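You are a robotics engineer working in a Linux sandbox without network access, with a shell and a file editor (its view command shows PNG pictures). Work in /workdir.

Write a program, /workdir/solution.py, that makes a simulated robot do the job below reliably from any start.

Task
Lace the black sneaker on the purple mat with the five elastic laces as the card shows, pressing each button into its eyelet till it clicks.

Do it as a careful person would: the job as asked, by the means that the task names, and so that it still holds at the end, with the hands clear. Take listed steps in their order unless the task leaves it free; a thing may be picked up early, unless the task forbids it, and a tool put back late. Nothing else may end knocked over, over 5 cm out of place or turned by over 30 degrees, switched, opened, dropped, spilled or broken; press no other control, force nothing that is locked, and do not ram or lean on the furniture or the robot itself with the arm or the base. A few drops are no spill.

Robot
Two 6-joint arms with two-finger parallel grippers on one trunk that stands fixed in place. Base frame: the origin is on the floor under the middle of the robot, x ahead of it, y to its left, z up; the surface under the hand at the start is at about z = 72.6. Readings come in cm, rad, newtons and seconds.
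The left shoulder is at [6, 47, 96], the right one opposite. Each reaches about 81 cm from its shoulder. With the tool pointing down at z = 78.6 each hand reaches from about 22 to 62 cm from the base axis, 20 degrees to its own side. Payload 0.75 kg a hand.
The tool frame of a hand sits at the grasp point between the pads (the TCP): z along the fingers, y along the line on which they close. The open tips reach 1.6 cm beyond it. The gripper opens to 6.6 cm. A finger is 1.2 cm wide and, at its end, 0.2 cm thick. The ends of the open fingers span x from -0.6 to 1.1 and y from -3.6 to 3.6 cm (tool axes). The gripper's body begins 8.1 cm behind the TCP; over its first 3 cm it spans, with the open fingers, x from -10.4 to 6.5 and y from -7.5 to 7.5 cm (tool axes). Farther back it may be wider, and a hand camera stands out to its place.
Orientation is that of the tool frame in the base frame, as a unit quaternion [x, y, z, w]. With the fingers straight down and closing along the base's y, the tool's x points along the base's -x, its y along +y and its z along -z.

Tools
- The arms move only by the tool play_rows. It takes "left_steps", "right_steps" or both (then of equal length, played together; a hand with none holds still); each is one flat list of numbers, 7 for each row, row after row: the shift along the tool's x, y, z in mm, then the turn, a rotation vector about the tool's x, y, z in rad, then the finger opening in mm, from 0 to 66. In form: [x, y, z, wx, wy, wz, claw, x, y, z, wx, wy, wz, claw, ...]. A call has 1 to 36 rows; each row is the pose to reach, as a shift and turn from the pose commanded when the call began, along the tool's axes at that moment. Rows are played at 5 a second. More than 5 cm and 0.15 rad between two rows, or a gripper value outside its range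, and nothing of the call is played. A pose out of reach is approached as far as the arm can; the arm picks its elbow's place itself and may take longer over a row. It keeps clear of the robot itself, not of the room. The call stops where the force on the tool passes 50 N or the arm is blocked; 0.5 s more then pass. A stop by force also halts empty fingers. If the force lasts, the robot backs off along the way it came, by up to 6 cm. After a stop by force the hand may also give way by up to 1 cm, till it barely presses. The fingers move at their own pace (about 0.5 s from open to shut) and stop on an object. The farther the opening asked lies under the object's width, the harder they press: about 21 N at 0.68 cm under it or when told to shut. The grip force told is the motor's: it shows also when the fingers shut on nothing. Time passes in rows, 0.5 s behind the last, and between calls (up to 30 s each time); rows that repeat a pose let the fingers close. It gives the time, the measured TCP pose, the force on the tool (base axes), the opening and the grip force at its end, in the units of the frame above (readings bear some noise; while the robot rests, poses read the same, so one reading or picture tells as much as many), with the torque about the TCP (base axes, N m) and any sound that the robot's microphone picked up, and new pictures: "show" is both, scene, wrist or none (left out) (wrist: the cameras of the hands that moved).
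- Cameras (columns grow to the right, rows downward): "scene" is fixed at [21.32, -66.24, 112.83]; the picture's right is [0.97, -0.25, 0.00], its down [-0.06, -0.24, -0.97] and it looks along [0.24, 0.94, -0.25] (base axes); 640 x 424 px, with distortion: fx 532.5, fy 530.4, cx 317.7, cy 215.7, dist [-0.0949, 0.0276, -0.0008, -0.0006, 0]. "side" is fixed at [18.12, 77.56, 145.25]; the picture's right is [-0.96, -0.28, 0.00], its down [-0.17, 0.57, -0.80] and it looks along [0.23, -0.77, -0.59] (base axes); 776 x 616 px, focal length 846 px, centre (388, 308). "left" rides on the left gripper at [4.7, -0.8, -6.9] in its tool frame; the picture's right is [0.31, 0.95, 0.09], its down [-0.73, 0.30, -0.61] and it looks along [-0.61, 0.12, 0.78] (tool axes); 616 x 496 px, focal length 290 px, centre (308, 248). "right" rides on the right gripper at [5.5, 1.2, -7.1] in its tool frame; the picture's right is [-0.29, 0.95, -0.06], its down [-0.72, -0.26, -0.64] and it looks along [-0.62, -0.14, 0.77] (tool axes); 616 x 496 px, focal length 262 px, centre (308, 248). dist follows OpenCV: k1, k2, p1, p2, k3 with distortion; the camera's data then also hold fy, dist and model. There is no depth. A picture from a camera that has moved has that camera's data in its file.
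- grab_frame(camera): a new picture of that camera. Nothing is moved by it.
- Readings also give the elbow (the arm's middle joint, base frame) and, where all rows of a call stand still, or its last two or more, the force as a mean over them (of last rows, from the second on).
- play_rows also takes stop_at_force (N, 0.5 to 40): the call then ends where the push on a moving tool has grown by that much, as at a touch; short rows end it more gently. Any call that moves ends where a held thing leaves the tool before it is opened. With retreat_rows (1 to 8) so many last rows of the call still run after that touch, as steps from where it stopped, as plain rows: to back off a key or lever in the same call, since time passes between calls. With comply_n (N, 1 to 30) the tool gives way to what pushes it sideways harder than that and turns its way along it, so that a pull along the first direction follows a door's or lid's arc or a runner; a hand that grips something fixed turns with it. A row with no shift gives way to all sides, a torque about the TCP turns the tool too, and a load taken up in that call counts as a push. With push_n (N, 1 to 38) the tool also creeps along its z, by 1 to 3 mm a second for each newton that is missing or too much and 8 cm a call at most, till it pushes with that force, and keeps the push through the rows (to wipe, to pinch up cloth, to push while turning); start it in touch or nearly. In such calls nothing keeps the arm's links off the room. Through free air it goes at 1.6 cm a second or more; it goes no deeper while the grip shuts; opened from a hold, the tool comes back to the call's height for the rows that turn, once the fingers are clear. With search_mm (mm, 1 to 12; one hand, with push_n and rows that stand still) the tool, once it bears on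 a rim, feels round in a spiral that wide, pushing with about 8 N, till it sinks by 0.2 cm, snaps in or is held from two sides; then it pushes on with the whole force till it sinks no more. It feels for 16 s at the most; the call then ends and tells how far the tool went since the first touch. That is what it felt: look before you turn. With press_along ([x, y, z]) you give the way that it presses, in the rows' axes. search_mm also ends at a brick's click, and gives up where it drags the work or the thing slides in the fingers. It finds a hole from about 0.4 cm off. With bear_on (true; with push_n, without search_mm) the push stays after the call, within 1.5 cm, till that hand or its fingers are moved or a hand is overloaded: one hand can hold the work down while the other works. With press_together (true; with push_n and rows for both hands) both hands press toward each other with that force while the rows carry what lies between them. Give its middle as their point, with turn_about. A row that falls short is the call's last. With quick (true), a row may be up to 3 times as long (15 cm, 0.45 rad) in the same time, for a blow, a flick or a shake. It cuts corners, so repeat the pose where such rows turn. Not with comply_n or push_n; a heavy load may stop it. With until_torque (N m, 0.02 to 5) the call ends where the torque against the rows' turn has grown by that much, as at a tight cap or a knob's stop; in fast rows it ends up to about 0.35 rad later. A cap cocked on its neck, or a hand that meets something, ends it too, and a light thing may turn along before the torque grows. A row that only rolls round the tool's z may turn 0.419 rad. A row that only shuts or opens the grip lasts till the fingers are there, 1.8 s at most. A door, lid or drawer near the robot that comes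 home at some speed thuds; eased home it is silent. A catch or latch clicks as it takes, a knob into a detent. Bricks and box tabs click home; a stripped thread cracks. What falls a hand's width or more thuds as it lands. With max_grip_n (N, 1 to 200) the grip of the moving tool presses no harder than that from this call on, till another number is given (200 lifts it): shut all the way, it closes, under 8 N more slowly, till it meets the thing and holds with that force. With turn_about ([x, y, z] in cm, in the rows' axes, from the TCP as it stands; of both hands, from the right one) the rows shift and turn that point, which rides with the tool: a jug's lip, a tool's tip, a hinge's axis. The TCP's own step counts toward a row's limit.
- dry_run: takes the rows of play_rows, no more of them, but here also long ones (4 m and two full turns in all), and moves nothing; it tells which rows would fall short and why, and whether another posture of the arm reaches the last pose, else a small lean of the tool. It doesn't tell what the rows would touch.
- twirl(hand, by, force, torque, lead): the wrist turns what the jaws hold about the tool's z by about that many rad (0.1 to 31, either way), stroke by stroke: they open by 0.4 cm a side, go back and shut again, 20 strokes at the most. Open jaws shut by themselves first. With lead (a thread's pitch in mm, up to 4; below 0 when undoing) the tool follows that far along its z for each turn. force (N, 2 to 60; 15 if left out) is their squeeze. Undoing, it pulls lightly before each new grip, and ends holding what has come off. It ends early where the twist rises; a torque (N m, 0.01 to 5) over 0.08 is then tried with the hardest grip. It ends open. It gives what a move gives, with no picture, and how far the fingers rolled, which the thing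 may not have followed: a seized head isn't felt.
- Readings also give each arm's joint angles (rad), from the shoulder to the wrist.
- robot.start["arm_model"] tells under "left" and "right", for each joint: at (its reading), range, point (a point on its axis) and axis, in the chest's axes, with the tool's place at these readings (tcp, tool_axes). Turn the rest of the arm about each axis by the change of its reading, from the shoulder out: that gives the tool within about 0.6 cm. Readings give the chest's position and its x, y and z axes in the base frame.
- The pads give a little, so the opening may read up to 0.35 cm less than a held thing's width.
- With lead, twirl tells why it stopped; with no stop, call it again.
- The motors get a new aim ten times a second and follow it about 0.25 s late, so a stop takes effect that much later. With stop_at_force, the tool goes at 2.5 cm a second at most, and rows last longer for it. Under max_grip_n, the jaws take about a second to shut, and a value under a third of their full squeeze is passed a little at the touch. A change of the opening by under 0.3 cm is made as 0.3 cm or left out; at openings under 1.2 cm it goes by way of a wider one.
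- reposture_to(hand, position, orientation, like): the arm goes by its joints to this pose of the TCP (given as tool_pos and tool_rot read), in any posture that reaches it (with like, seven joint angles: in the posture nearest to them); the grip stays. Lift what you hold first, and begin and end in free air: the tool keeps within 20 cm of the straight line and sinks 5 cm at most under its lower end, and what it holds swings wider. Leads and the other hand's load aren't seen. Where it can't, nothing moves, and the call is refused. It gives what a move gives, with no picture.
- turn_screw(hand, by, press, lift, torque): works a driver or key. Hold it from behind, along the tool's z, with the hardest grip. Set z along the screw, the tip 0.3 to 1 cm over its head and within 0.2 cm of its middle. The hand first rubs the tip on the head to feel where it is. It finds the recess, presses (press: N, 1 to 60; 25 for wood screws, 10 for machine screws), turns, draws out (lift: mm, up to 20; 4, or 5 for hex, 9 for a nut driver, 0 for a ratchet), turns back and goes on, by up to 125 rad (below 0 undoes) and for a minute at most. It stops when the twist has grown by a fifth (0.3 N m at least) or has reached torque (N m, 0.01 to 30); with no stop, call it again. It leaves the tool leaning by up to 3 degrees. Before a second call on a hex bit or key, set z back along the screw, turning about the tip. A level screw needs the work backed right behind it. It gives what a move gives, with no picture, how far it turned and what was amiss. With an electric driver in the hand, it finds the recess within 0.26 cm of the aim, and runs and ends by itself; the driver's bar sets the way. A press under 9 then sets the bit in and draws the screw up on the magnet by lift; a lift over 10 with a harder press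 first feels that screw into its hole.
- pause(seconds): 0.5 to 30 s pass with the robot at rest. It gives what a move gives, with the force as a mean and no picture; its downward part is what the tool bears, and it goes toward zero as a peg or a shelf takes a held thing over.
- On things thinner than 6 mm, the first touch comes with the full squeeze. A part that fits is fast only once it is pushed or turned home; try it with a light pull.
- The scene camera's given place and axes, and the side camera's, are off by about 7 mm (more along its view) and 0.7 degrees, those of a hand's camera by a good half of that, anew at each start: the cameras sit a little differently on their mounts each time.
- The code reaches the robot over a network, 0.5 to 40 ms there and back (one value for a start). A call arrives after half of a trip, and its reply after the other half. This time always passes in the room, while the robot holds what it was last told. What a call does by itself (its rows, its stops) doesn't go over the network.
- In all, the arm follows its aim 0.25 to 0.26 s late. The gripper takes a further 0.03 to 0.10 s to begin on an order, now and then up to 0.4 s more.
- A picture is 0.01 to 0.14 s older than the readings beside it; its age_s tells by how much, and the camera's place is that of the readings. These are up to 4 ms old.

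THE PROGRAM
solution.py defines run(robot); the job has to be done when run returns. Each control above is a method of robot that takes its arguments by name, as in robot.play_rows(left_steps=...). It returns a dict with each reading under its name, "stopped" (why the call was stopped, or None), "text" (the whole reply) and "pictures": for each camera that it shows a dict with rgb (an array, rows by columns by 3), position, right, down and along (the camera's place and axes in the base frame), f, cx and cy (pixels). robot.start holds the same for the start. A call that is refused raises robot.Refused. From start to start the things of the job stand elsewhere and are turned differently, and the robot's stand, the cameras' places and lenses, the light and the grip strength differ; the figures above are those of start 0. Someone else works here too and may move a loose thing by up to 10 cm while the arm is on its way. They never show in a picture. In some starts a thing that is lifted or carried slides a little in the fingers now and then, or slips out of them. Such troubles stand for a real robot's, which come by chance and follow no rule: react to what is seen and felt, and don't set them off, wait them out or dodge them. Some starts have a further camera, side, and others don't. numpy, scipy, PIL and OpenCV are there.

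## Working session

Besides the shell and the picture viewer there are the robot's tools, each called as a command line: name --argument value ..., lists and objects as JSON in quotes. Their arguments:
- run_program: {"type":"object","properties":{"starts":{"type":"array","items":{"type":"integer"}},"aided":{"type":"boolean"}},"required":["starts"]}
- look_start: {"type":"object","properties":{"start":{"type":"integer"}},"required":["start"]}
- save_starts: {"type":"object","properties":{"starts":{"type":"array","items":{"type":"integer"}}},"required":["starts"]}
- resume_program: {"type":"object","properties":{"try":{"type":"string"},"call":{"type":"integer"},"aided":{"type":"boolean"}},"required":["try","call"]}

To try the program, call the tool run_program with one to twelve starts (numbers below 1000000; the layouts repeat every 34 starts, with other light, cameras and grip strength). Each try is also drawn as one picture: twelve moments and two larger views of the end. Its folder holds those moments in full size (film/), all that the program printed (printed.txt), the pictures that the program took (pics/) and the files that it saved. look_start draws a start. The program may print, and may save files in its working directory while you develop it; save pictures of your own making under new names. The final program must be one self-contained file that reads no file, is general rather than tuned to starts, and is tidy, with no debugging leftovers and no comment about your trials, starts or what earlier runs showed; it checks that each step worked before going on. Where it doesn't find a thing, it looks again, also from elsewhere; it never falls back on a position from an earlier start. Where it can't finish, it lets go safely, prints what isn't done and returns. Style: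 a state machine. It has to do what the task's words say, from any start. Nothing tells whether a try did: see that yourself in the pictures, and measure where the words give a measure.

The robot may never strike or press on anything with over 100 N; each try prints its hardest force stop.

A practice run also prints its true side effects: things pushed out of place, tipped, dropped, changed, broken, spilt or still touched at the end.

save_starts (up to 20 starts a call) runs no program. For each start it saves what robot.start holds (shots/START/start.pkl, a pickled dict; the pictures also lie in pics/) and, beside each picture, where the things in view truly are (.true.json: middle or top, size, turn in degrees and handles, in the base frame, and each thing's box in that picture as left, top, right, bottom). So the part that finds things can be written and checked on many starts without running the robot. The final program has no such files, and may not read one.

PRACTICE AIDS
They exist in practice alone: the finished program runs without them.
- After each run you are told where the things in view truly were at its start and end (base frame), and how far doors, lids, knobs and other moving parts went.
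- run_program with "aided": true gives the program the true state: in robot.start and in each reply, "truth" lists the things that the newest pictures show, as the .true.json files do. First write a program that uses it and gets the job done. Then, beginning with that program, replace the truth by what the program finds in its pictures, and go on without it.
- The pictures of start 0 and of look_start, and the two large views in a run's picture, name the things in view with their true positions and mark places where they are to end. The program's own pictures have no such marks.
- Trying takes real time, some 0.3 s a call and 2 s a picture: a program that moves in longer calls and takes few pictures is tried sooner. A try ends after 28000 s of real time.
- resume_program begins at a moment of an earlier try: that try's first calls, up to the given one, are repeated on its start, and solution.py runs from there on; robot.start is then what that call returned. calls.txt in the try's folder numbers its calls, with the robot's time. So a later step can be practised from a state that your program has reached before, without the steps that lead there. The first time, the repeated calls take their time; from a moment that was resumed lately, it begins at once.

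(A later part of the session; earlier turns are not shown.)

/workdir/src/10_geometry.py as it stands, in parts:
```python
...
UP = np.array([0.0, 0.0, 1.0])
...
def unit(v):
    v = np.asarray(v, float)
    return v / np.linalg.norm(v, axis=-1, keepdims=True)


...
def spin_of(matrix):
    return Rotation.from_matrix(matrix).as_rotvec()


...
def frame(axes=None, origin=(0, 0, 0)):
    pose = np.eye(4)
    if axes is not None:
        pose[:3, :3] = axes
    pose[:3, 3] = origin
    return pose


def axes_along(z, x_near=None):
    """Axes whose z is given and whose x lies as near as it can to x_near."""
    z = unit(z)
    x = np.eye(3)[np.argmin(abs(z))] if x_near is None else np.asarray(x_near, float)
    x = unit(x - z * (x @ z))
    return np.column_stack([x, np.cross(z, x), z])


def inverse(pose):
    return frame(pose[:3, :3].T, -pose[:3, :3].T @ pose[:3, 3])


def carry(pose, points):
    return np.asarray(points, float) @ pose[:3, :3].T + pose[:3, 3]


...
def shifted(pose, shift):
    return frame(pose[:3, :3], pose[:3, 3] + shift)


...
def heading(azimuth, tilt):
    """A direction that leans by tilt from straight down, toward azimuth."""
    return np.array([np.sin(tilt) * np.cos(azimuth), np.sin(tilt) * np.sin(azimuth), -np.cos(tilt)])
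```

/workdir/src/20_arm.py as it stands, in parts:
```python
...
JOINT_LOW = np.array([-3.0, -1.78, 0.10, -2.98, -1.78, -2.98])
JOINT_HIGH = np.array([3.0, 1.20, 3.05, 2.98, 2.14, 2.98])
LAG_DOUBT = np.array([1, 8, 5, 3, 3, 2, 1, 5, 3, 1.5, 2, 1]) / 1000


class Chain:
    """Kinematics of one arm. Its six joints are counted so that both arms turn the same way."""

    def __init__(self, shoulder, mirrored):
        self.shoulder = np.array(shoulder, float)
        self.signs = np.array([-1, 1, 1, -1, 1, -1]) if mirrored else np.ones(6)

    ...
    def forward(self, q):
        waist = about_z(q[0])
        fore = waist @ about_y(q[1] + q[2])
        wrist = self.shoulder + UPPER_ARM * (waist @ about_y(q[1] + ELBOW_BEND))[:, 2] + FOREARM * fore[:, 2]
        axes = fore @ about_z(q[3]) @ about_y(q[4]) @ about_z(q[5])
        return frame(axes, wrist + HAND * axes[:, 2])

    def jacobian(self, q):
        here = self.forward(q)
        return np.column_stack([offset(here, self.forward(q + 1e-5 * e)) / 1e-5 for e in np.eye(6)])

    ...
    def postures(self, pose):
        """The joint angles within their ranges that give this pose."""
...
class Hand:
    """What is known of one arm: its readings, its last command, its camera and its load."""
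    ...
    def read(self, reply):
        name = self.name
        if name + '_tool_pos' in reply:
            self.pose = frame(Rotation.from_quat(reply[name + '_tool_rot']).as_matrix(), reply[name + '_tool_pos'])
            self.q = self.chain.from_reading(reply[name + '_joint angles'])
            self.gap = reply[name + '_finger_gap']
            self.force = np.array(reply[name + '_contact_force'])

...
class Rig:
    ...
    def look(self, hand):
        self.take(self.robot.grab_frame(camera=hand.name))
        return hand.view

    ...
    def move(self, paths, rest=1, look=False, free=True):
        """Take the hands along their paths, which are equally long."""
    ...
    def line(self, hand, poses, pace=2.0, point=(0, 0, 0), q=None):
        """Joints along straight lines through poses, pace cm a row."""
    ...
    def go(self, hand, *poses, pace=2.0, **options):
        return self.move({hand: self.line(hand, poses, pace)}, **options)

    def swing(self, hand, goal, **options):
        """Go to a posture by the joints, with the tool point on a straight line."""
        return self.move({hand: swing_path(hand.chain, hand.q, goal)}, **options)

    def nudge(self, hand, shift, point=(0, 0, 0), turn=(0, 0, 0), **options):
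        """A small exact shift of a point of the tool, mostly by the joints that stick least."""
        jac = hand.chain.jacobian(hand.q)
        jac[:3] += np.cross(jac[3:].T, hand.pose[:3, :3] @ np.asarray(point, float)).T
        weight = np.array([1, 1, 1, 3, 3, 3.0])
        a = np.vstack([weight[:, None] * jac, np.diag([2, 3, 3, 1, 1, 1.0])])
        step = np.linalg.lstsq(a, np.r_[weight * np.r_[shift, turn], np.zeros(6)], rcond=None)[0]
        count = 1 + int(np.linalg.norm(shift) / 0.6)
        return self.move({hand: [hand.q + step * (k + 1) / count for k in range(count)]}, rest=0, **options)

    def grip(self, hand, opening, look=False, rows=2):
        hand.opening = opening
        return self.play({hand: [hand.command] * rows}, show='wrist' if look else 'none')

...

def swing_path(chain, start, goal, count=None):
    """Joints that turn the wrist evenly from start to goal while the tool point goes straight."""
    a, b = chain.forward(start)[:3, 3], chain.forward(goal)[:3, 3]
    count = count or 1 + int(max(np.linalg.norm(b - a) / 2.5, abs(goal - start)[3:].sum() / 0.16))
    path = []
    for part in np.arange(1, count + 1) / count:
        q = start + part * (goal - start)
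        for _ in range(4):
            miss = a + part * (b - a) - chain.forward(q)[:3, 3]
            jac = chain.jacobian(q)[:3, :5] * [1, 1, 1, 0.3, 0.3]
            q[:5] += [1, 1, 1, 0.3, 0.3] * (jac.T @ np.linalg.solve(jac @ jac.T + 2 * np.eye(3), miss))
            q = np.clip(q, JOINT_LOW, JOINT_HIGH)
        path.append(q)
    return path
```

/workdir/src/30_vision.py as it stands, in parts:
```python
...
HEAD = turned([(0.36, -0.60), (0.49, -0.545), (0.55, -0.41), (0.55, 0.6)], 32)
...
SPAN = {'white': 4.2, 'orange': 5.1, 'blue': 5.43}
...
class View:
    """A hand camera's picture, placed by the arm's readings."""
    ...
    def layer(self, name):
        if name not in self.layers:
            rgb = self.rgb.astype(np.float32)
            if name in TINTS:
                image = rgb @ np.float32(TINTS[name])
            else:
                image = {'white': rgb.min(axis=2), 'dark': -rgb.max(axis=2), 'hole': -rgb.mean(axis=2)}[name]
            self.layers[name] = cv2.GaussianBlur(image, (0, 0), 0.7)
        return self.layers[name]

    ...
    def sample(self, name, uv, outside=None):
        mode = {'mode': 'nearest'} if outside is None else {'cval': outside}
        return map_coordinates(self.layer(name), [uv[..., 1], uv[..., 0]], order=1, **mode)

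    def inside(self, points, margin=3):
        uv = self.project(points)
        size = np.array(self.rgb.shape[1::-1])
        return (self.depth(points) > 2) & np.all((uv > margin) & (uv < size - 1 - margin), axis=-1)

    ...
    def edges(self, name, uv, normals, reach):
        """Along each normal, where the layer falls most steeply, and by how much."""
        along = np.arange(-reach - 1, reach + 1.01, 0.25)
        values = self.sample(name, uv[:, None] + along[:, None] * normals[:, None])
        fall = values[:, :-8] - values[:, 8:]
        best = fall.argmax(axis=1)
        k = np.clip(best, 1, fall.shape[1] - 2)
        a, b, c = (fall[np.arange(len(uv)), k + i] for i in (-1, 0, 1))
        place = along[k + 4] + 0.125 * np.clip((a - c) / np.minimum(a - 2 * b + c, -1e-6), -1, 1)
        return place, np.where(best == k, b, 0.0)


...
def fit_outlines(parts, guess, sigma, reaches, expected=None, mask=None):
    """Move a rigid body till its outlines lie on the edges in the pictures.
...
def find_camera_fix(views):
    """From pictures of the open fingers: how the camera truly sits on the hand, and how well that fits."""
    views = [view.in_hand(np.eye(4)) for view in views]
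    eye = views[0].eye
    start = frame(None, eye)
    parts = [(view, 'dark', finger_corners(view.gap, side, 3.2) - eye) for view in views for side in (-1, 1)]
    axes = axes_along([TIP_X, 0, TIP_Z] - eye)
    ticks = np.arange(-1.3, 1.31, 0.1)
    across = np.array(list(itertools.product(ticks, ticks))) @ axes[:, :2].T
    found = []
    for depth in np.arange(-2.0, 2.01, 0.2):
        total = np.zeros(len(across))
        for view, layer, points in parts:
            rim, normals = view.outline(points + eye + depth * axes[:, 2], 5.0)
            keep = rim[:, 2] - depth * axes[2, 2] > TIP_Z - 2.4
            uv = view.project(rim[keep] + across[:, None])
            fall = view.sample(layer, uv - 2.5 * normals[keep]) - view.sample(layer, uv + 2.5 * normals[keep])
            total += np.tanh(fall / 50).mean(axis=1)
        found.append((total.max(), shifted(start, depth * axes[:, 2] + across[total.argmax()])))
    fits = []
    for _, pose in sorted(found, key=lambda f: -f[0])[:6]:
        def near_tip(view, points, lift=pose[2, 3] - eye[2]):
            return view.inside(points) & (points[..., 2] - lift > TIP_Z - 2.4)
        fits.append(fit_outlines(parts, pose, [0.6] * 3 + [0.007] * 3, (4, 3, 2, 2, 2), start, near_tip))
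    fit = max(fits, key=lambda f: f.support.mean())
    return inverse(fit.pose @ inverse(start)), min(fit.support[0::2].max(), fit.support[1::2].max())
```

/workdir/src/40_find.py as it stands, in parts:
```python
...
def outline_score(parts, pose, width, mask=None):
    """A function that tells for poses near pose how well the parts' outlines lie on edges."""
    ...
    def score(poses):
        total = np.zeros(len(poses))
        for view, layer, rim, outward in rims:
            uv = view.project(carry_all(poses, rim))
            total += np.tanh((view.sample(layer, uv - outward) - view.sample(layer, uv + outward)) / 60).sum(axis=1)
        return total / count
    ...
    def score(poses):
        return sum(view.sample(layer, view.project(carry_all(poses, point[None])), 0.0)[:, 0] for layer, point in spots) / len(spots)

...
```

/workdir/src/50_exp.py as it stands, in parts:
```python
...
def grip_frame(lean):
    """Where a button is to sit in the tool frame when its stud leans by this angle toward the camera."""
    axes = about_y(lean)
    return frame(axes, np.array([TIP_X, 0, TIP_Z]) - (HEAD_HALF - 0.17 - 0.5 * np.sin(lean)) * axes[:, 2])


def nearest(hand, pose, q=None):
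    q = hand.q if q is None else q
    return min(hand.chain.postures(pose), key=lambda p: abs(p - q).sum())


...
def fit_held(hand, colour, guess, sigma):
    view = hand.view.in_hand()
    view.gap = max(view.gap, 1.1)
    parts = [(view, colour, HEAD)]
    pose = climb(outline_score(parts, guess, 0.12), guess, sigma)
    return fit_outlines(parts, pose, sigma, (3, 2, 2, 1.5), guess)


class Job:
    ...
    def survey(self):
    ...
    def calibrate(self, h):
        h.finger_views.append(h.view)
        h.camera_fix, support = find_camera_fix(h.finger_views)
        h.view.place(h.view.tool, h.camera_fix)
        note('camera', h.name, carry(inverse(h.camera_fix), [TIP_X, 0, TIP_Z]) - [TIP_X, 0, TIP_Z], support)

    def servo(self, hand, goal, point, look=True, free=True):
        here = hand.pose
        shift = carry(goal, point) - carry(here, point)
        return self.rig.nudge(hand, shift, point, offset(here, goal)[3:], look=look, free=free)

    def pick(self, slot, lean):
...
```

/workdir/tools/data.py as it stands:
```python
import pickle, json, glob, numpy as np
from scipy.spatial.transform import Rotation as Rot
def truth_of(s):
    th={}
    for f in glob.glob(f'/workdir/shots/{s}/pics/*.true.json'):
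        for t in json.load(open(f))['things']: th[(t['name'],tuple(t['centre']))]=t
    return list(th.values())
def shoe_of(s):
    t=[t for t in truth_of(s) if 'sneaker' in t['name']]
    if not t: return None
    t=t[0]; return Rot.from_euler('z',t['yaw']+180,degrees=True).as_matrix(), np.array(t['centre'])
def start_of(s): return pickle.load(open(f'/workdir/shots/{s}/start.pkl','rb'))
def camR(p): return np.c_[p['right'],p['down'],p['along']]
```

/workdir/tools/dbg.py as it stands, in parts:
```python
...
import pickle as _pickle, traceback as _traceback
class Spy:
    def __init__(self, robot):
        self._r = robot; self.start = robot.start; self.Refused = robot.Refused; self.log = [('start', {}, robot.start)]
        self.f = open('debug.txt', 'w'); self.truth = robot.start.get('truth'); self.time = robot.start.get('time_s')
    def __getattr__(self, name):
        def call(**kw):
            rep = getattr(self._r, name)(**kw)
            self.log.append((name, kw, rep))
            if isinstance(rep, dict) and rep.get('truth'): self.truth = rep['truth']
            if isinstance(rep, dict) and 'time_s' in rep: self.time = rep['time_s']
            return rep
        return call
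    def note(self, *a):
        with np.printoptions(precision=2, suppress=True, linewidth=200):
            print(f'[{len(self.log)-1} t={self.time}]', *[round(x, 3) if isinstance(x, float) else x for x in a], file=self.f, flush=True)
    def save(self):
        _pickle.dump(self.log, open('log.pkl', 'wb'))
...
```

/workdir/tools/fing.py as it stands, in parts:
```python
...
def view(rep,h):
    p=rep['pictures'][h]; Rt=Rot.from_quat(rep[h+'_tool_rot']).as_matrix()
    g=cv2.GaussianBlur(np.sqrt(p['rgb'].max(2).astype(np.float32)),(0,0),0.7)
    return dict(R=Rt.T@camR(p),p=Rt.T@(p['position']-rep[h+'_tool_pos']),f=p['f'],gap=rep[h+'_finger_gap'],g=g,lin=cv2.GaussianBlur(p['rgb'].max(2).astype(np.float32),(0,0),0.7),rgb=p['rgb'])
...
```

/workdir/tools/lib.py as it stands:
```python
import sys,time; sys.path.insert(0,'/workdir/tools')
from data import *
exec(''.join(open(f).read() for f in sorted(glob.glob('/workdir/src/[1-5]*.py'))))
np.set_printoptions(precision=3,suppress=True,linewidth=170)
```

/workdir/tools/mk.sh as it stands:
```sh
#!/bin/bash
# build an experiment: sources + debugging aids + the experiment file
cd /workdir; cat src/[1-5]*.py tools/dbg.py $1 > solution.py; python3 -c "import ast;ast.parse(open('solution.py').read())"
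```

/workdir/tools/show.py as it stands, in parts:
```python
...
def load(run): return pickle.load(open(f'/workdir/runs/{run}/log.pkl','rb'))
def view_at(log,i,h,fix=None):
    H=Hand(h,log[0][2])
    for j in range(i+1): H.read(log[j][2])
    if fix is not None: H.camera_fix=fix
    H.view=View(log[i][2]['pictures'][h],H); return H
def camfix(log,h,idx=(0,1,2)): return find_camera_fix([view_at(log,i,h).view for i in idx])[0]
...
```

View /workdir/view/a.png

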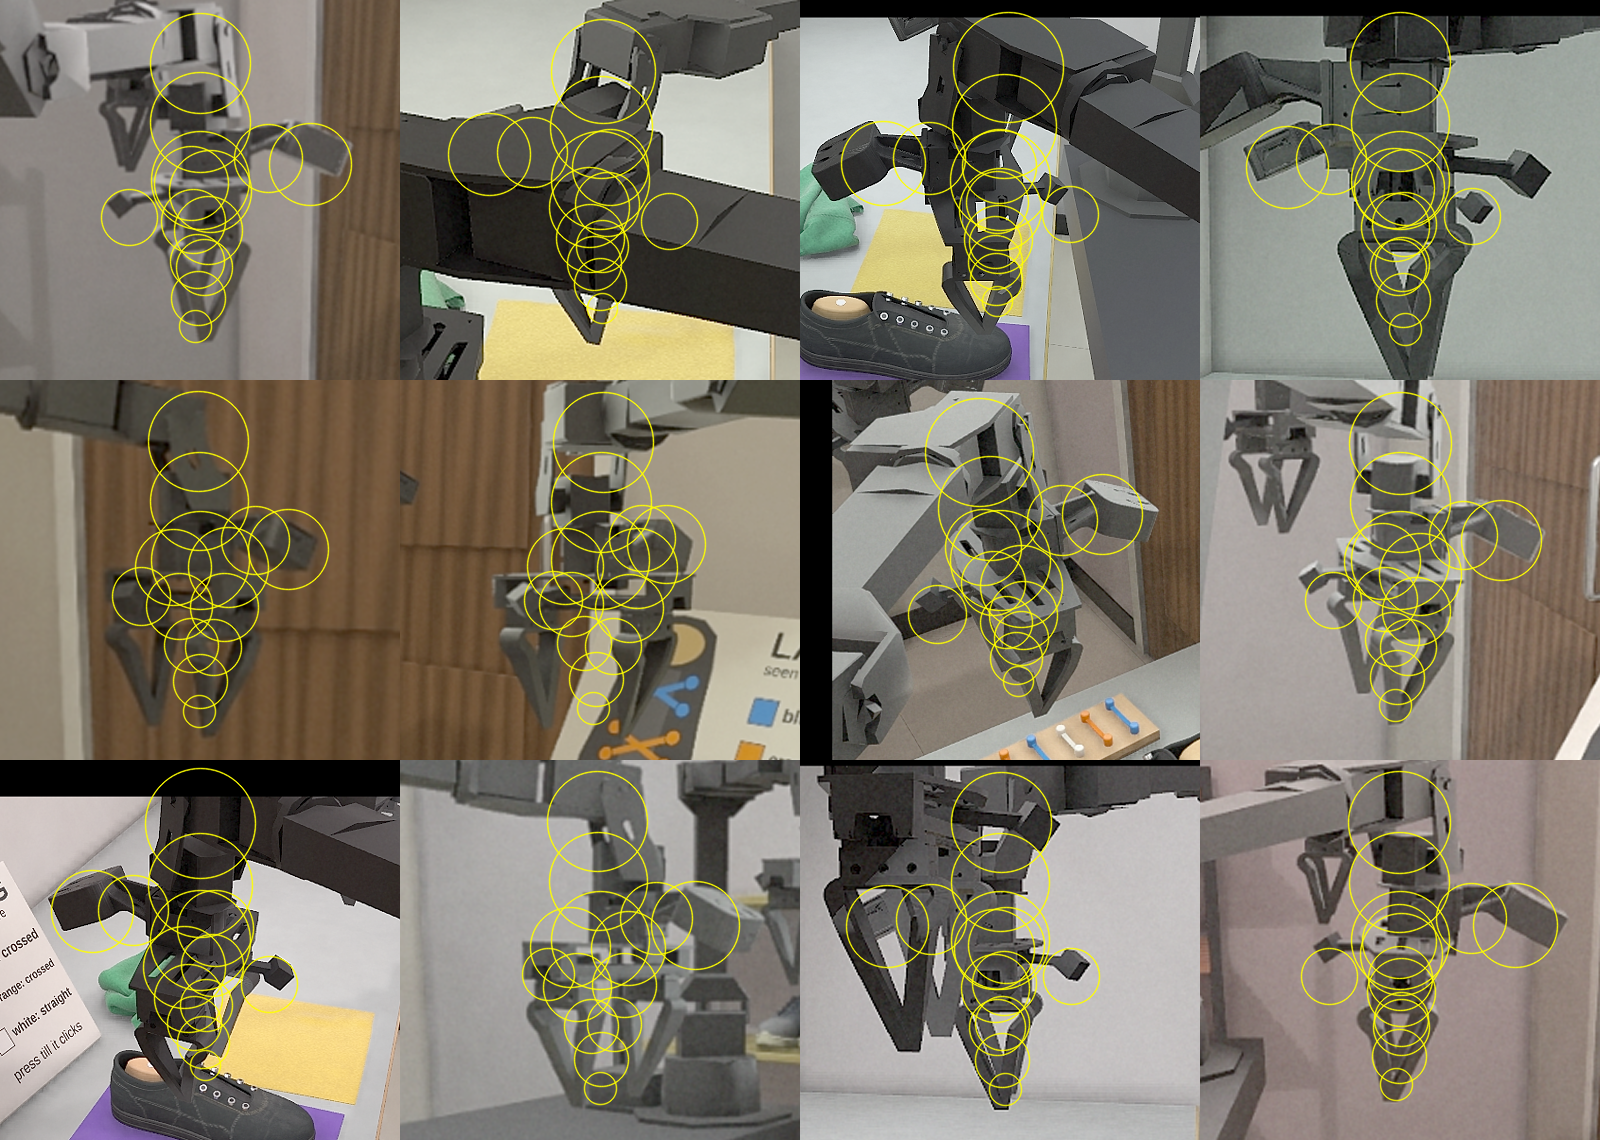

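```bash
cd /workdir && python3 - <<'EOF'
import re
s=open('src/20_arm.py').read()
s=s.replace('''LAG_DOUBT = np.array([1, 8, 5, 3, 3, 2, 1, 5, 3, 1.5, 2, 1]) / 1000
''','''LAG_DOUBT = np.array([1, 8, 5, 3, 3, 2, 1, 5, 3, 1.5, 2, 1]) / 1000

# In the tool frame: where the fingertips hold a thing, and balls (x, y, z, radius) that cover the shut hand.
NIP = np.array([0.33, 0.0, 1.24])
BALLS = np.array([[0.4, 0, 0.7, 1.2], [0.2, 0, -1.5, 2.0], [0, 1.3, -4, 2.0], [0, -1.3, -4, 2.0], [0, 2.6, -6.8, 2.4],
                  [0, -2.6, -6.8, 2.4], [1.2, 3.5, -9.3, 2.6], [1.2, -3.5, -9.3, 2.6], [-1.2, 3.5, -9.3, 2.6],
                  [-1.2, -3.5, -9.3, 2.6], [0, 0, -10, 3.5], [0, 0, -14, 3.5], [0, 0, -19, 4.0], [-8.6, 0, -11.7, 3.1],
                  [-5, 0, -12, 2.5], [5.6, 0, -8.2, 2.0]])
''')
i=s.index('def swing_path')
s=s[:i]+'''def nip_of(chain, q):
    return carry(chain.forward(q), NIP)


def rows_for(chain, start, goal):
    return 1 + int(max(np.linalg.norm(nip_of(chain, goal) - nip_of(chain, start)) / 2.5, abs(goal - start)[3:].sum() / 0.16))


def swing_path(chain, start, goal, track=None):
    """Joints that turn the wrist evenly from start to goal while the fingertips go straight, or along track."""
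    if track is None:
        track = np.linspace(nip_of(chain, start), nip_of(chain, goal), rows_for(chain, start, goal) + 1)[1:]
    ease = np.array([1, 1, 1, 0.3, 0.3, 0])
    path = []
    for k, place in enumerate(track):
        q = start + (k + 1) / len(track) * (goal - start)
        for _ in range(4):
            jac = chain.jacobian(q)[:3] * ease
            q = q + ease * (jac.T @ np.linalg.solve(jac @ jac.T + 2 * np.eye(3), place - nip_of(chain, q)))
            q = np.clip(q, JOINT_LOW, JOINT_HIGH)
        path.append(q)
    return path


def room_between(a, b):
    """The free space between two hands at these tool poses."""
    apart = np.linalg.norm(carry(a, BALLS[:, :3])[:, None] - carry(b, BALLS[:, :3]), axis=-1)
    return (apart - BALLS[:, 3] - BALLS[:, 3, None]).min()
'''
s=s.replace('''    def nudge(self''','''    def swing_both(self, goals, **options):
        """Both hands go to their postures; the distance between their fingertips changes evenly."""
        count = max(rows_for(hand.chain, hand.q, goals[hand]) for hand in self.hands)
        part = np.linspace(0, 1, count + 1)[1:, None]
        (a0, a1), (b0, b1) = [(nip_of(hand.chain, hand.q), nip_of(hand.chain, goals[hand])) for hand in self.hands]
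        middle = ((1 - part) * (a0 + b0) + part * (a1 + b1)) / 2
        span = (1 - part) * np.linalg.norm(a0 - b0) + part * np.linalg.norm(a1 - b1)
        half = span / 2 * unit((1 - part) * (a0 - b0) + part * (a1 - b1))
        return self.move({hand: swing_path(hand.chain, hand.q, goals[hand], track)
                          for hand, track in zip(self.hands, (middle + half, middle - half))}, **options)

    def nudge(self''')
open('src/20_arm.py','w').write(s)
EOF
cat > tools/t7.py <<'EOF'
exec(open('/workdir/tools/show.py').read())
st=start_of(0); L,R=Hand('left',st),Hand('right',st)
print([ (t['name'],t['centre'],t.get('size'),t.get('foot_top_z')) for t in truth_of(0) if 'lace' not in t['name']])
G=grip_frame(0.35); print(G[:3,3])
for P in ([40,0,111],[38,0,111],[40,0,114]):
  P=np.array(P,float)
  for az in np.radians([-160,-140,-125,-110,-90,-70]):
    T=frame(axes_along(UP,[np.cos(az),np.sin(az),0]),P)@inverse(G)
    print(P,np.degrees(az).round(),[q.round(2) for q in R.chain.postures(T)], carry(T,[0,0,-20]).round())
for tilt in (0.8,1.0):
  T=frame(axes_along(heading(-1.1,tilt),-UP),[40,0,116])@frame(None,-NIP); print(L.chain.postures(T))
for tilt in (0.6,0.8,1.0):
 for z in (111,95,86):
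  T=frame(axes_along(heading(1.2,tilt),-UP),[40,-2,z])@frame(None,-NIP); print(tilt,z,R.chain.postures(T))
print(L.q,R.q)
EOF
python3 tools/t7.py
```

```text
[('lasted sneaker', [44.9, 2.5, 77.9], [28.8, 9.9, 10.0], [72.9, 83.0])]
[0.326 0.    1.237]
[ 40.   0. 111.] -160.0 [array([ 1.02,  0.96,  1.23, -2.91,  1.9 , -0.56])] [33. -2. 91.]
[ 40.   0. 111.] -140.0 [] [35. -4. 91.]
[ 40.   0. 111.] -125.0 [] [36. -6. 91.]
[ 40.   0. 111.] -110.0 [] [38. -7. 91.]
[ 40.   0. 111.] -90.0 [array([0.87, 0.96, 1.22, 2.9 , 1.91, 0.59])] [40. -7. 91.]
[ 40.   0. 111.] -70.0 [array([0.84, 1.02, 1.09, 2.81, 1.93, 0.94])] [42. -7. 91.]
[ 38.   0. 111.] -160.0 [array([ 1.05,  0.93,  1.3 , -2.9 ,  1.94, -0.58])] [31. -2. 91.]
[ 38.   0. 111.] -140.0 [] [33. -4. 91.]
[ 38.   0. 111.] -125.0 [] [34. -6. 91.]
[ 38.   0. 111.] -110.0 [] [36. -7. 91.]
[ 38.   0. 111.] -90.0 [array([0.9 , 0.92, 1.31, 2.91, 1.94, 0.56])] [38. -7. 91.]
[ 38.   0. 111.] -70.0 [array([0.87, 0.98, 1.19, 2.81, 1.97, 0.9 ])] [40. -7. 91.]
[ 40.   0. 114.] -160.0 [array([ 1.02,  0.89,  1.25, -2.92,  1.85, -0.58])] [33. -2. 94.]
[ 40.   0. 114.] -140.0 [] [35. -4. 94.]
[ 40.   0. 114.] -125.0 [] [36. -6. 94.]
[ 40.   0. 114.] -110.0 [] [38. -7. 94.]
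[ 40.   0. 114.] -90.0 [array([0.87, 0.9 , 1.24, 2.91, 1.86, 0.61])] [40. -7. 94.]
[ 40.   0. 114.] -70.0 [array([0.84, 0.96, 1.1 , 2.82, 1.88, 0.95])] [42. -7. 94.]
[array([-0.891,  0.293,  1.006, -0.172,  1.059,  0.231]), array([-0.891,  0.293,  1.006,  2.97 , -1.059, -2.91 ])]
[array([-0.877,  0.166,  1.3  , -0.29 ,  0.708,  0.345]), array([-0.877,  0.166,  1.3  ,  2.852, -0.708, -2.797])]
0.6 111 [array([ 0.853,  0.354,  0.993,  0.205,  1.229, -0.36 ]), array([ 0.853,  0.354,  0.993, -2.936, -1.229,  2.782])]
0.6 95 [array([ 0.853,  0.379,  1.496,  0.296,  0.718, -0.516]), array([ 0.853,  0.379,  1.496, -2.845, -0.718,  2.625])]
0.6 86 [array([ 0.853,  0.503,  1.618,  0.424,  0.486, -0.67 ]), array([ 0.853,  0.503,  1.618, -2.718, -0.486,  2.472])]
0.8 111 [array([ 0.826,  0.216,  1.288,  0.34 ,  0.902, -0.483]), array([ 0.826,  0.216,  1.288, -2.801, -0.902,  2.659])]
0.8 95 [array([ 0.826,  0.316,  1.69 ,  0.641,  0.453, -0.858]), array([ 0.826,  0.316,  1.69 , -2.5  , -0.453,  2.284])]
0.8 86 [array([ 0.826,  0.472,  1.784,  1.15 ,  0.291, -1.4  ]), array([ 0.826,  0.472,  1.784, -1.992, -0.291,  1.741])]
1.0 111 [array([ 0.802,  0.129,  1.516,  0.596,  0.621, -0.728]), array([ 0.802,  0.129,  1.516, -2.546, -0.621,  2.414])]
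1.0 95 [array([ 0.802,  0.296,  1.845,  1.461,  0.335, -1.678]), array([ 0.802,  0.296,  1.845, -1.68 , -0.335,  1.463])]
1.0 86 [array([ 0.802,  0.486,  1.907,  2.122,  0.393, -2.382]), array([ 0.802,  0.486,  1.907, -1.019, -0.393,  0.76 ])]
[-0.262 -0.168  1.801 -0.002  1.517 -0.26 ] [1.004 0.77  0.707 0.002 1.682 1.002]
```

```bash
cd /workdir && python3 - <<'EOF'
s=open('src/30_vision.py').read()
s=s.replace('''            else:
                image = {'white': rgb.min(axis=2), 'dark': -rgb.max(axis=2), 'hole': -rgb.mean(axis=2)}[name]
''','''            elif name in (0, 1, 2):
                image = rgb[..., name]
            else:
                image = rgb.min(axis=2) if name == 'white' else -rgb.max(axis=2) if name == 'dark' else -rgb.mean(axis=2)
''')
s=s.replace('''    def inside(self, points''','''    def fall(self, name, inner, outer):
        """By how much a layer falls from inner to outer; 'any' counts every change of colour."""
        if name == 'any':
            return np.sqrt(sum(self.fall(channel, inner, outer) ** 2 for channel in range(3)) / 2)
        return self.sample(name, inner) - self.sample(name, outer)

    def inside(self, points''')
s=s.replace('''        values = self.sample(name, uv[:, None] + along[:, None] * normals[:, None])
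        fall = values[:, :-8] - values[:, 8:]
''','''        line = uv[:, None] + along[:, None] * normals[:, None]
        fall = self.fall(name, line[:, :-8], line[:, 8:])
''')
s=s.replace("fall = view.sample(layer, uv - 2.5 * normals[keep]) - view.sample(layer, uv + 2.5 * normals[keep])","fall = view.fall(layer, uv - 2.5 * normals[keep], uv + 2.5 * normals[keep])")
open('src/30_vision.py','w').write(s)
s=open('src/40_find.py').read()
s=s.replace("np.tanh((view.sample(layer, uv - outward) - view.sample(layer, uv + outward)) / 60)","np.tanh(view.fall(layer, uv - outward, uv + outward) / 60)")
s+='''def scan(view, score, pose, reach, step, depths):
    """The best pose among shifts of pose across and along the line of sight."""
    axes = axes_along(pose[:3, 3] - view.eye)
    ticks = np.arange(-reach, reach + 0.001, step)
    shifts = np.array(list(itertools.product(ticks, ticks, depths)))
    poses = np.tile(pose, (len(shifts), 1, 1))
    poses[:, :3, 3] += shifts @ axes.T
    return poses[np.argmax(score(poses) - 0.05 * (shifts[:, :2] ** 2).sum(axis=1) / reach ** 2)]


def fit_hanging(view, colour, guess, reach):
    """The pose of a button that hangs on its band with the stud up."""
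    parts = [(view, 'any' if colour == 'white' else colour, HEAD)]
    pose = scan(view, outline_score(parts, guess, 0.2), guess, reach, 0.12, reach * np.array([-0.5, 0, 0.5]))
    return fit_outlines(parts, pose, [1, 1, 1, 0.05, 0.05, 0.01], (4, 3, 2, 2, 1.5))


'''
open('src/40_find.py','w').write(s)
s=open('tools/dbg.py').read()
s=s.replace("self.log.append((name, kw, rep))","self.log.append((name, kw, _slim(rep)))").replace("[('start', {}, robot.start)]","[('start', {}, _slim(robot.start))]")
s=s.replace("class Spy:",'''def _slim(rep):
    rep = dict(rep)
    rep['pictures'] = {k: {**p, 'rgb': cv2.imencode('.jpg', np.ascontiguousarray(p['rgb'][..., ::-1]), [cv2.IMWRITE_JPEG_QUALITY, 93, cv2.IMWRITE_JPEG_SAMPLING_FACTOR, cv2.IMWRITE_JPEG_SAMPLING_FACTOR_444])[1]} for k, p in (rep.get('pictures') or {}).items()}
    return rep
class Spy:''')
open('tools/dbg.py','w').write(s)
s=open('tools/show.py').read()
s=s.replace("H.view=View(log[i][2]['pictures'][h],H)","H.view=View(pic(log,i,h),H)")
s=s.replace("def view_at","def pic(log,i,h):\n    p=dict(log[i][2]['pictures'][h])\n    if p['rgb'].ndim<3: p['rgb']=np.ascontiguousarray(cv2.imdecode(p['rgb'],1)[...,::-1])\n    return p\ndef view_at",1)
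open('tools/show.py','w').write(s)
EOF
cat > tools/e8.py <<'EOF'


def buttons(robot, colour):
    return [(t['centre'], t['tilt']) for t in robot.truth if t['name'] == colour + ' lace button' and t['centre'][2] > 77]
def experiment(robot):
    job = Job(robot); rig, L, R = job.rig, job.left, job.right
    job.survey()
    rig.swing(R, nearest(R, frame(axes_along(-UP, [-1, 0, 0]), [38, -50, 100])), look=True)
    job.calibrate(R)
    slot = int(abs(robot.start['left_tool_pos'][0]) * 100) % 3
    colour = job.colours[slot]
    job.pick(slot, 0.35)
    P = np.array([40, 0, 112.]); G = grip_frame(0.35)
    rig.go(L, shifted(L.pose, [0, 0, 9]))
    rig.swing(L, nearest(L, frame(axes_along(heading(-1.1, 0.9), -UP), P + [0, 0, 5]) @ frame(None, -NIP)), look=True)
    side = [np.cos(-1.15), np.sin(-1.15), 0]
    B = frame(axes_along(UP, side), carry(L.pose, NIP) - [0, 0, 0.92 * SPAN[colour]])
    def tool(shift):
        return B @ inverse(shifted(G, shift))
    far = R.chain.postures(shifted(tool([0, 0, 3]), [-2, -5, 0]))
    note(far)
    far = max(far, key=lambda q: q[4])
    rig.swing(R, nearest(R, frame(axes_along(heading(1.9, 1.2), -UP), [36, -15, 105])))
    rig.swing(R, far, look=True)
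    rig.go(R, tool([1.2, 0, 3.5]), look=True)
    robot.grab_frame(camera='scene')
    R.opening = 3.0
    reach = 2.5
    for shift in ([0.5, 0, 1.8], [0.2, 0, 0.7], [0, 0, 0], [0, 0, 0], [0, 0, 0], None):
        fit = fit_hanging(R.view, colour, B, reach); reach = 0.6
        e = inverse(R.pose) @ fit.pose
        note('hang', 'moved', fit.pose[:3, 3] - B[:3, 3], 'in tool', e[:3, 3] - G[:3, 3], np.degrees(spin_of(e[:3, :3])), fit.support, fit.counts, buttons(robot, colour))
        B = frame(B[:3, :3], fit.pose[:3, 3])
        if shift is not None: job.servo(R, tool(shift), NIP)
    rig.grip(R, 0.0, look=True, rows=3)
    R.held = G
    def state(tag):
        out = []
        for h in rig.hands:
            f = fit_held(h, colour, h.held, [0.3, 0.05, 0.3, 0.03, 0.15, 0.01]); e = inverse(h.held) @ f.pose
            out += [h.gap, e[:3, 3], np.degrees(spin_of(e[:3, :3]))[1].round(), f.support, carry(h.pose @ h.held, [0, 0, 0.35]), h.force]
        note(tag, *out, buttons(robot, colour), room_between(L.pose, R.pose))
    state('caught')
    def at(h, place, az, tilt, cam):
        return max(h.chain.postures(frame(axes_along(heading(az, tilt), cam), place) @ frame(None, -NIP)), key=lambda q: q[4])
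    rig.swing_both({L: at(L, [38, 1, 111], -1.1, 0.7, -UP), R: at(R, [39.5, -1.5, 108.5], 2.4, 1.5, [-1, -1, 0.0])}, look=True)
    robot.grab_frame(camera='scene'); state('mid')
    rig.swing_both({L: at(L, [38, 0, 95], -1.0, 0.5, [-1, 0.3, 0]), R: at(R, [39, -4, 95], 1.9, 0.9, [-1, -0.3, 0])}, look=True)
    robot.grab_frame(camera='scene'); state('carry')
    for d in (1, 0.7, 0.7, 0.7, -3):
        rig.nudge(R, [0, -d, 0], NIP, look=True); rig.look(L); state(f'stretch{d}')
    for tilt in (0.8, 0.6, 0.5, 0.4, 0.3, 0.2, 0.1):
        T = frame(axes_along(heading(1.9, tilt), [-1, -0.3, 0]), carry(R.pose, NIP)) @ frame(None, -NIP)
        D = inverse(R.command) @ T
        rep = robot.dry_run(right_steps=[float(x) for x in np.r_[10 * D[:3, 3], spin_of(D[:3, :3]), 0]])
        note(tilt, room_between(L.pose, T), rep['text'][:400])
EOF
tools/mk.sh tools/e8.py; python3 - <<'EOF'
import sys; sys.path.insert(0,'/workdir/tools')
from data import *
print({s:int(abs(start_of(s)['left_tool_pos'][0])*100)%3 for s in range(14)})
import cv2; print(cv2.__version__, cv2.IMWRITE_JPEG_SAMPLING_FACTOR_444)
EOF
```

```text
{0: 2, 1: 2, 2: 1, 3: 0, 4: 2, 5: 2, 6: 2, 7: 0, 8: 0, 9: 2, 10: 0, 11: 1, 12: 1, 13: 0}
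4.12.0 1118481
```

run_program --starts '[3,4,11]' --aided true

```text
start 3: the program ran to its end; ended at 0 s after 0 calls; force stops 0; side effects: none; picture: runs/012_start3/film.png
truly, at the start (base frame, cm): white elastic lace middle [51.1, 1.4, 75.2]; white lace button middle [51.2, 3.5, 75.0], turned -92.0 degrees; white lace button middle [51.0, -0.7, 75.0], turned -92.0 degrees; orange elastic lace middle [44.1, 1.7, 75.2]; orange lace button middle [44.2, 4.2, 75.0], turned -92.0 degrees; orange lace button middle [44.0, -0.9, 75.0], turned -92.0 degrees; orange elastic lace middle [54.6, 1.3, 75.2]; orange lace button middle [54.7, 3.8, 75.0], turned -92.0 degrees; orange lace button middle [54.5, -1.3, 75.0], turned -92.0 degrees; blue elastic lace middle [58.1, 1.1, 75.1]; blue lace button middle [58.2, 3.8, 75.0], turned -92.0 degrees; blue lace button middle [58.0, -1.6, 75.0], turned -92.0 degrees; blue elastic lace middle [47.6, 1.5, 75.1]; blue lace button middle [47.7, 4.3, 75.0], turned -92.0 degrees; blue lace button middle [47.5, -1.2, 75.0], turned -92.0 degrees; lasted sneaker middle [40.4, -13.3, 78.4], turned 176.0 degrees
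truly, at the end (base frame, cm): white elastic lace middle [51.1, 1.4, 75.2]; white lace button middle [51.2, 3.5, 75.0], turned -92.0 degrees; white lace button middle [51.0, -0.7, 75.0], turned -92.0 degrees; orange elastic lace middle [44.1, 1.7, 75.2]; orange lace button middle [44.2, 4.2, 75.0], turned -92.0 degrees; orange lace button middle [44.0, -0.9, 75.0], turned -92.0 degrees; orange elastic lace middle [54.6, 1.3, 75.2]; orange lace button middle [54.7, 3.8, 75.0], turned -92.0 degrees; orange lace button middle [54.5, -1.3, 75.0], turned -92.0 degrees; blue elastic lace middle [58.1, 1.1, 75.1]; blue lace button middle [58.2, 3.8, 75.0], turned -92.0 degrees; blue lace button middle [58.0, -1.6, 75.0], turned -92.0 degrees; blue elastic lace middle [47.6, 1.5, 75.1]; blue lace button middle [47.7, 4.3, 75.0], turned -92.0 degrees; blue lace button middle [47.5, -1.2, 75.0], turned -92.0 degrees; lasted sneaker middle [40.4, -13.3, 78.4], turned 176.0 degrees
Traceback (most recent call last):
  File "solution.py", line 941, in run
    experiment(spy)
    ~~~~~~~~~~^^^^^
  File "solution.py", line 952, in experiment
    job.survey()
    ~~~~~~~~~~^^
  File "solution.py", line 839, in survey
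    rig.move({h: swing_path(h.chain, h.q, g, 12) for h, g in goals.items()}, look=True)
                 ~~~~~~~~~~^^^^^^^^^^^^^^^^^^^^^
  File "solution.py", line 355, in swing_path
    for k, place in enumerate(track):
                    ~~~~~~~~~^^^^^^^
TypeError: 'int' object is not iterable

start 4: the program ran to its end; ended at 0 s after 0 calls; force stops 0; side effects: none; picture: runs/012_start4/film.png
truly, at the start (base frame, cm): white elastic lace middle [43.5, 18.2, 75.4]; white lace button middle [43.3, 20.3, 75.2], turned -84.0 degrees; white lace button middle [43.7, 16.1, 75.2], turned -84.0 degrees; orange elastic lace middle [36.5, 17.5, 75.4]; orange lace button middle [36.3, 20.0, 75.2], turned -84.0 degrees; orange lace button middle [36.8, 15.0, 75.2], turned -84.0 degrees; orange elastic lace middle [47.0, 18.5, 75.4]; orange lace button middle [46.7, 21.1, 75.2], turned -84.0 degrees; orange lace button middle [47.2, 16.0, 75.2], turned -84.0 degrees; blue elastic lace middle [50.5, 18.9, 75.4]; blue lace button middle [50.2, 21.6, 75.2], turned -84.0 degrees; blue lace button middle [50.7, 16.2, 75.2], turned -84.0 degrees; blue elastic lace middle [40.0, 17.9, 75.4]; blue lace button middle [39.7, 20.6, 75.2], turned -84.0 degrees; blue lace button middle [40.3, 15.1, 75.2], turned -84.0 degrees; lasted sneaker middle [42.4, 1.8, 78.7], turned -171.0 degrees
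truly, at the end (base frame, cm): white elastic lace middle [43.5, 18.2, 75.4]; white lace button middle [43.3, 20.3, 75.2], turned -84.0 degrees; white lace button middle [43.7, 16.1, 75.2], turned -84.0 degrees; orange elastic lace middle [36.5, 17.5, 75.4]; orange lace button middle [36.3, 20.0, 75.2], turned -84.0 degrees; orange lace button middle [36.8, 15.0, 75.2], turned -84.0 degrees; orange elastic lace middle [47.0, 18.5, 75.4]; orange lace button middle [46.7, 21.1, 75.2], turned -84.0 degrees; orange lace button middle [47.2, 16.0, 75.2], turned -84.0 degrees; blue elastic lace middle [50.5, 18.9, 75.4]; blue lace button middle [50.2, 21.6, 75.2], turned -84.0 degrees; blue lace button middle [50.7, 16.2, 75.2], turned -84.0 degrees; blue elastic lace middle [40.0, 17.9, 75.4]; blue lace button middle [39.7, 20.6, 75.2], turned -84.0 degrees; blue lace button middle [40.3, 15.1, 75.2], turned -84.0 degrees; lasted sneaker middle [42.4, 1.8, 78.7], turned -171.0 degrees
Traceback (most recent call last):
  File "solution.py", line 941, in run
    experiment(spy)
    ~~~~~~~~~~^^^^^
  File "solution.py", line 952, in experiment
    job.survey()
    ~~~~~~~~~~^^
  File "solution.py", line 839, in survey
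    rig.move({h: swing_path(h.chain, h.q, g, 12) for h, g in goals.items()}, look=True)
                 ~~~~~~~~~~^^^^^^^^^^^^^^^^^^^^^
  File "solution.py", line 355, in swing_path
    for k, place in enumerate(track):
                    ~~~~~~~~~^^^^^^^
TypeError: 'int' object is not iterable

start 11: the program ran to its end; ended at 0 s after 0 calls; force stops 0; side effects: none; picture: runs/012_start11/film.png
truly, at the start (base frame, cm): white elastic lace middle [52.6, 13.4, 74.9]; white lace button middle [52.8, 15.5, 74.7], turned -94.0 degrees; white lace button middle [52.4, 11.3, 74.7], turned -94.0 degrees; orange elastic lace middle [45.6, 13.9, 74.9]; orange lace button middle [45.8, 16.5, 74.7], turned -94.0 degrees; orange lace button middle [45.4, 11.4, 74.7], turned -94.0 degrees; orange elastic lace middle [56.1, 13.1, 74.9]; orange lace button middle [56.3, 15.7, 74.7], turned -94.0 degrees; orange lace button middle [55.9, 10.6, 74.7], turned -94.0 degrees; blue elastic lace middle [59.6, 12.9, 74.9]; blue lace button middle [59.8, 15.6, 74.7], turned -94.0 degrees; blue lace button middle [59.4, 10.1, 74.7], turned -94.0 degrees; blue elastic lace middle [49.1, 13.7, 74.9]; blue lace button middle [49.3, 16.4, 74.7], turned -94.0 degrees; blue lace button middle [48.9, 11.0, 74.7], turned -94.0 degrees; lasted sneaker middle [39.9, -4.9, 78.2], turned 178.0 degrees
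truly, at the end (base frame, cm): white elastic lace middle [52.6, 13.4, 74.9]; white lace button middle [52.8, 15.5, 74.7], turned -94.0 degrees; white lace button middle [52.4, 11.3, 74.7], turned -94.0 degrees; orange elastic lace middle [45.6, 13.9, 74.9]; orange lace button middle [45.8, 16.5, 74.7], turned -94.0 degrees; orange lace button middle [45.4, 11.4, 74.7], turned -94.0 degrees; orange elastic lace middle [56.1, 13.1, 74.9]; orange lace button middle [56.3, 15.7, 74.7], turned -94.0 degrees; orange lace button middle [55.9, 10.6, 74.7], turned -94.0 degrees; blue elastic lace middle [59.6, 12.9, 74.9]; blue lace button middle [59.8, 15.6, 74.7], turned -94.0 degrees; blue lace button middle [59.4, 10.1, 74.7], turned -94.0 degrees; blue elastic lace middle [49.1, 13.7, 74.9]; blue lace button middle [49.3, 16.4, 74.7], turned -94.0 degrees; blue lace button middle [48.9, 11.0, 74.7], turned -94.0 degrees; lasted sneaker middle [39.9, -4.9, 78.2], turned 178.0 degrees
Traceback (most recent call last):
  File "solution.py", line 941, in run
    experiment(spy)
    ~~~~~~~~~~^^^^^
  File "solution.py", line 952, in experiment
    job.survey()
    ~~~~~~~~~~^^
  File "solution.py", line 839, in survey
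    rig.move({h: swing_path(h.chain, h.q, g, 12) for h, g in goals.items()}, look=True)
                 ~~~~~~~~~~^^^^^^^^^^^^^^^^^^^^^
  File "solution.py", line 355, in swing_path
    for k, place in enumerate(track):
                    ~~~~~~~~~^^^^^^^
TypeError: 'int' object is not iterable
```

```bash
cd /workdir && sed -i 's/rig.move({h: swing_path(h.chain, h.q, g, 12) for h, g in goals.items()}, look=True)/rig.swing_both(goals, look=True)/' src/50_exp.py && tools/mk.sh tools/e8.py
```

```text
(no output)
```

run_program --starts '[4]' --aided true

```text
start 4: the program ran to its end; ended at 28 s after 11 calls; force stops 0; side effects: white lace a is still touched; picture: runs/013_start4/film.png
truly, at the start (base frame, cm): white elastic lace middle [43.5, 18.2, 75.4]; white lace button middle [43.3, 20.3, 75.2], turned -84.0 degrees; white lace button middle [43.7, 16.1, 75.2], turned -84.0 degrees; orange elastic lace middle [36.5, 17.5, 75.4]; orange lace button middle [36.3, 20.0, 75.2], turned -84.0 degrees; orange lace button middle [36.8, 15.0, 75.2], turned -84.0 degrees; orange elastic lace middle [47.0, 18.5, 75.4]; orange lace button middle [46.7, 21.1, 75.2], turned -84.0 degrees; orange lace button middle [47.2, 16.0, 75.2], turned -84.0 degrees; blue elastic lace middle [50.5, 18.9, 75.4]; blue lace button middle [50.2, 21.6, 75.2], turned -84.0 degrees; blue lace button middle [50.7, 16.2, 75.2], turned -84.0 degrees; blue elastic lace middle [40.0, 17.9, 75.4]; blue lace button middle [39.7, 20.6, 75.2], turned -84.0 degrees; blue lace button middle [40.3, 15.1, 75.2], turned -84.0 degrees; lasted sneaker middle [42.4, 1.8, 78.7], turned -171.0 degrees
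truly, at the end (base frame, cm): white elastic lace middle [39.5, -1.0, 114.5]; white lace button middle [39.6, -1.1, 116.4], turned -113.0 degrees; white lace button middle [39.5, -0.9, 112.6], turned -15.0 degrees; orange elastic lace middle [36.4, 17.7, 75.4]; orange lace button middle [36.2, 20.2, 75.2], turned -85.0 degrees; orange lace button middle [36.7, 15.2, 75.2], turned -84.0 degrees; orange elastic lace middle [46.9, 18.7, 75.4]; orange lace button middle [46.6, 21.3, 75.2], turned -85.0 degrees; orange lace button middle [47.1, 16.2, 75.2], turned -85.0 degrees; blue elastic lace middle [50.3, 19.1, 75.4]; blue lace button middle [50.1, 21.8, 75.2], turned -85.0 degrees; blue lace button middle [50.6, 16.4, 75.2], turned -84.0 degrees; blue elastic lace middle [39.9, 18.1, 75.4]; blue lace button middle [39.6, 20.8, 75.2], turned -85.0 degrees; blue lace button middle [40.2, 15.4, 75.2], turned -85.0 degrees; yellow duster middle [38.1, -24.0, 73.4], its own corners [[52.5, -35.3, 73.5], [49.6, -9.7, 73.5], [23.8, -12.7, 73.5], [26.9, -38.1, 73.5]], 99% lying open
Traceback (most recent call last):
  File "solution.py", line 941, in run
    experiment(spy)
    ~~~~~~~~~~^^^^^
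  File "solution.py", line 967, in experiment
    far = max(far, key=lambda q: q[4])
ValueError: max() iterable argument is empty
```

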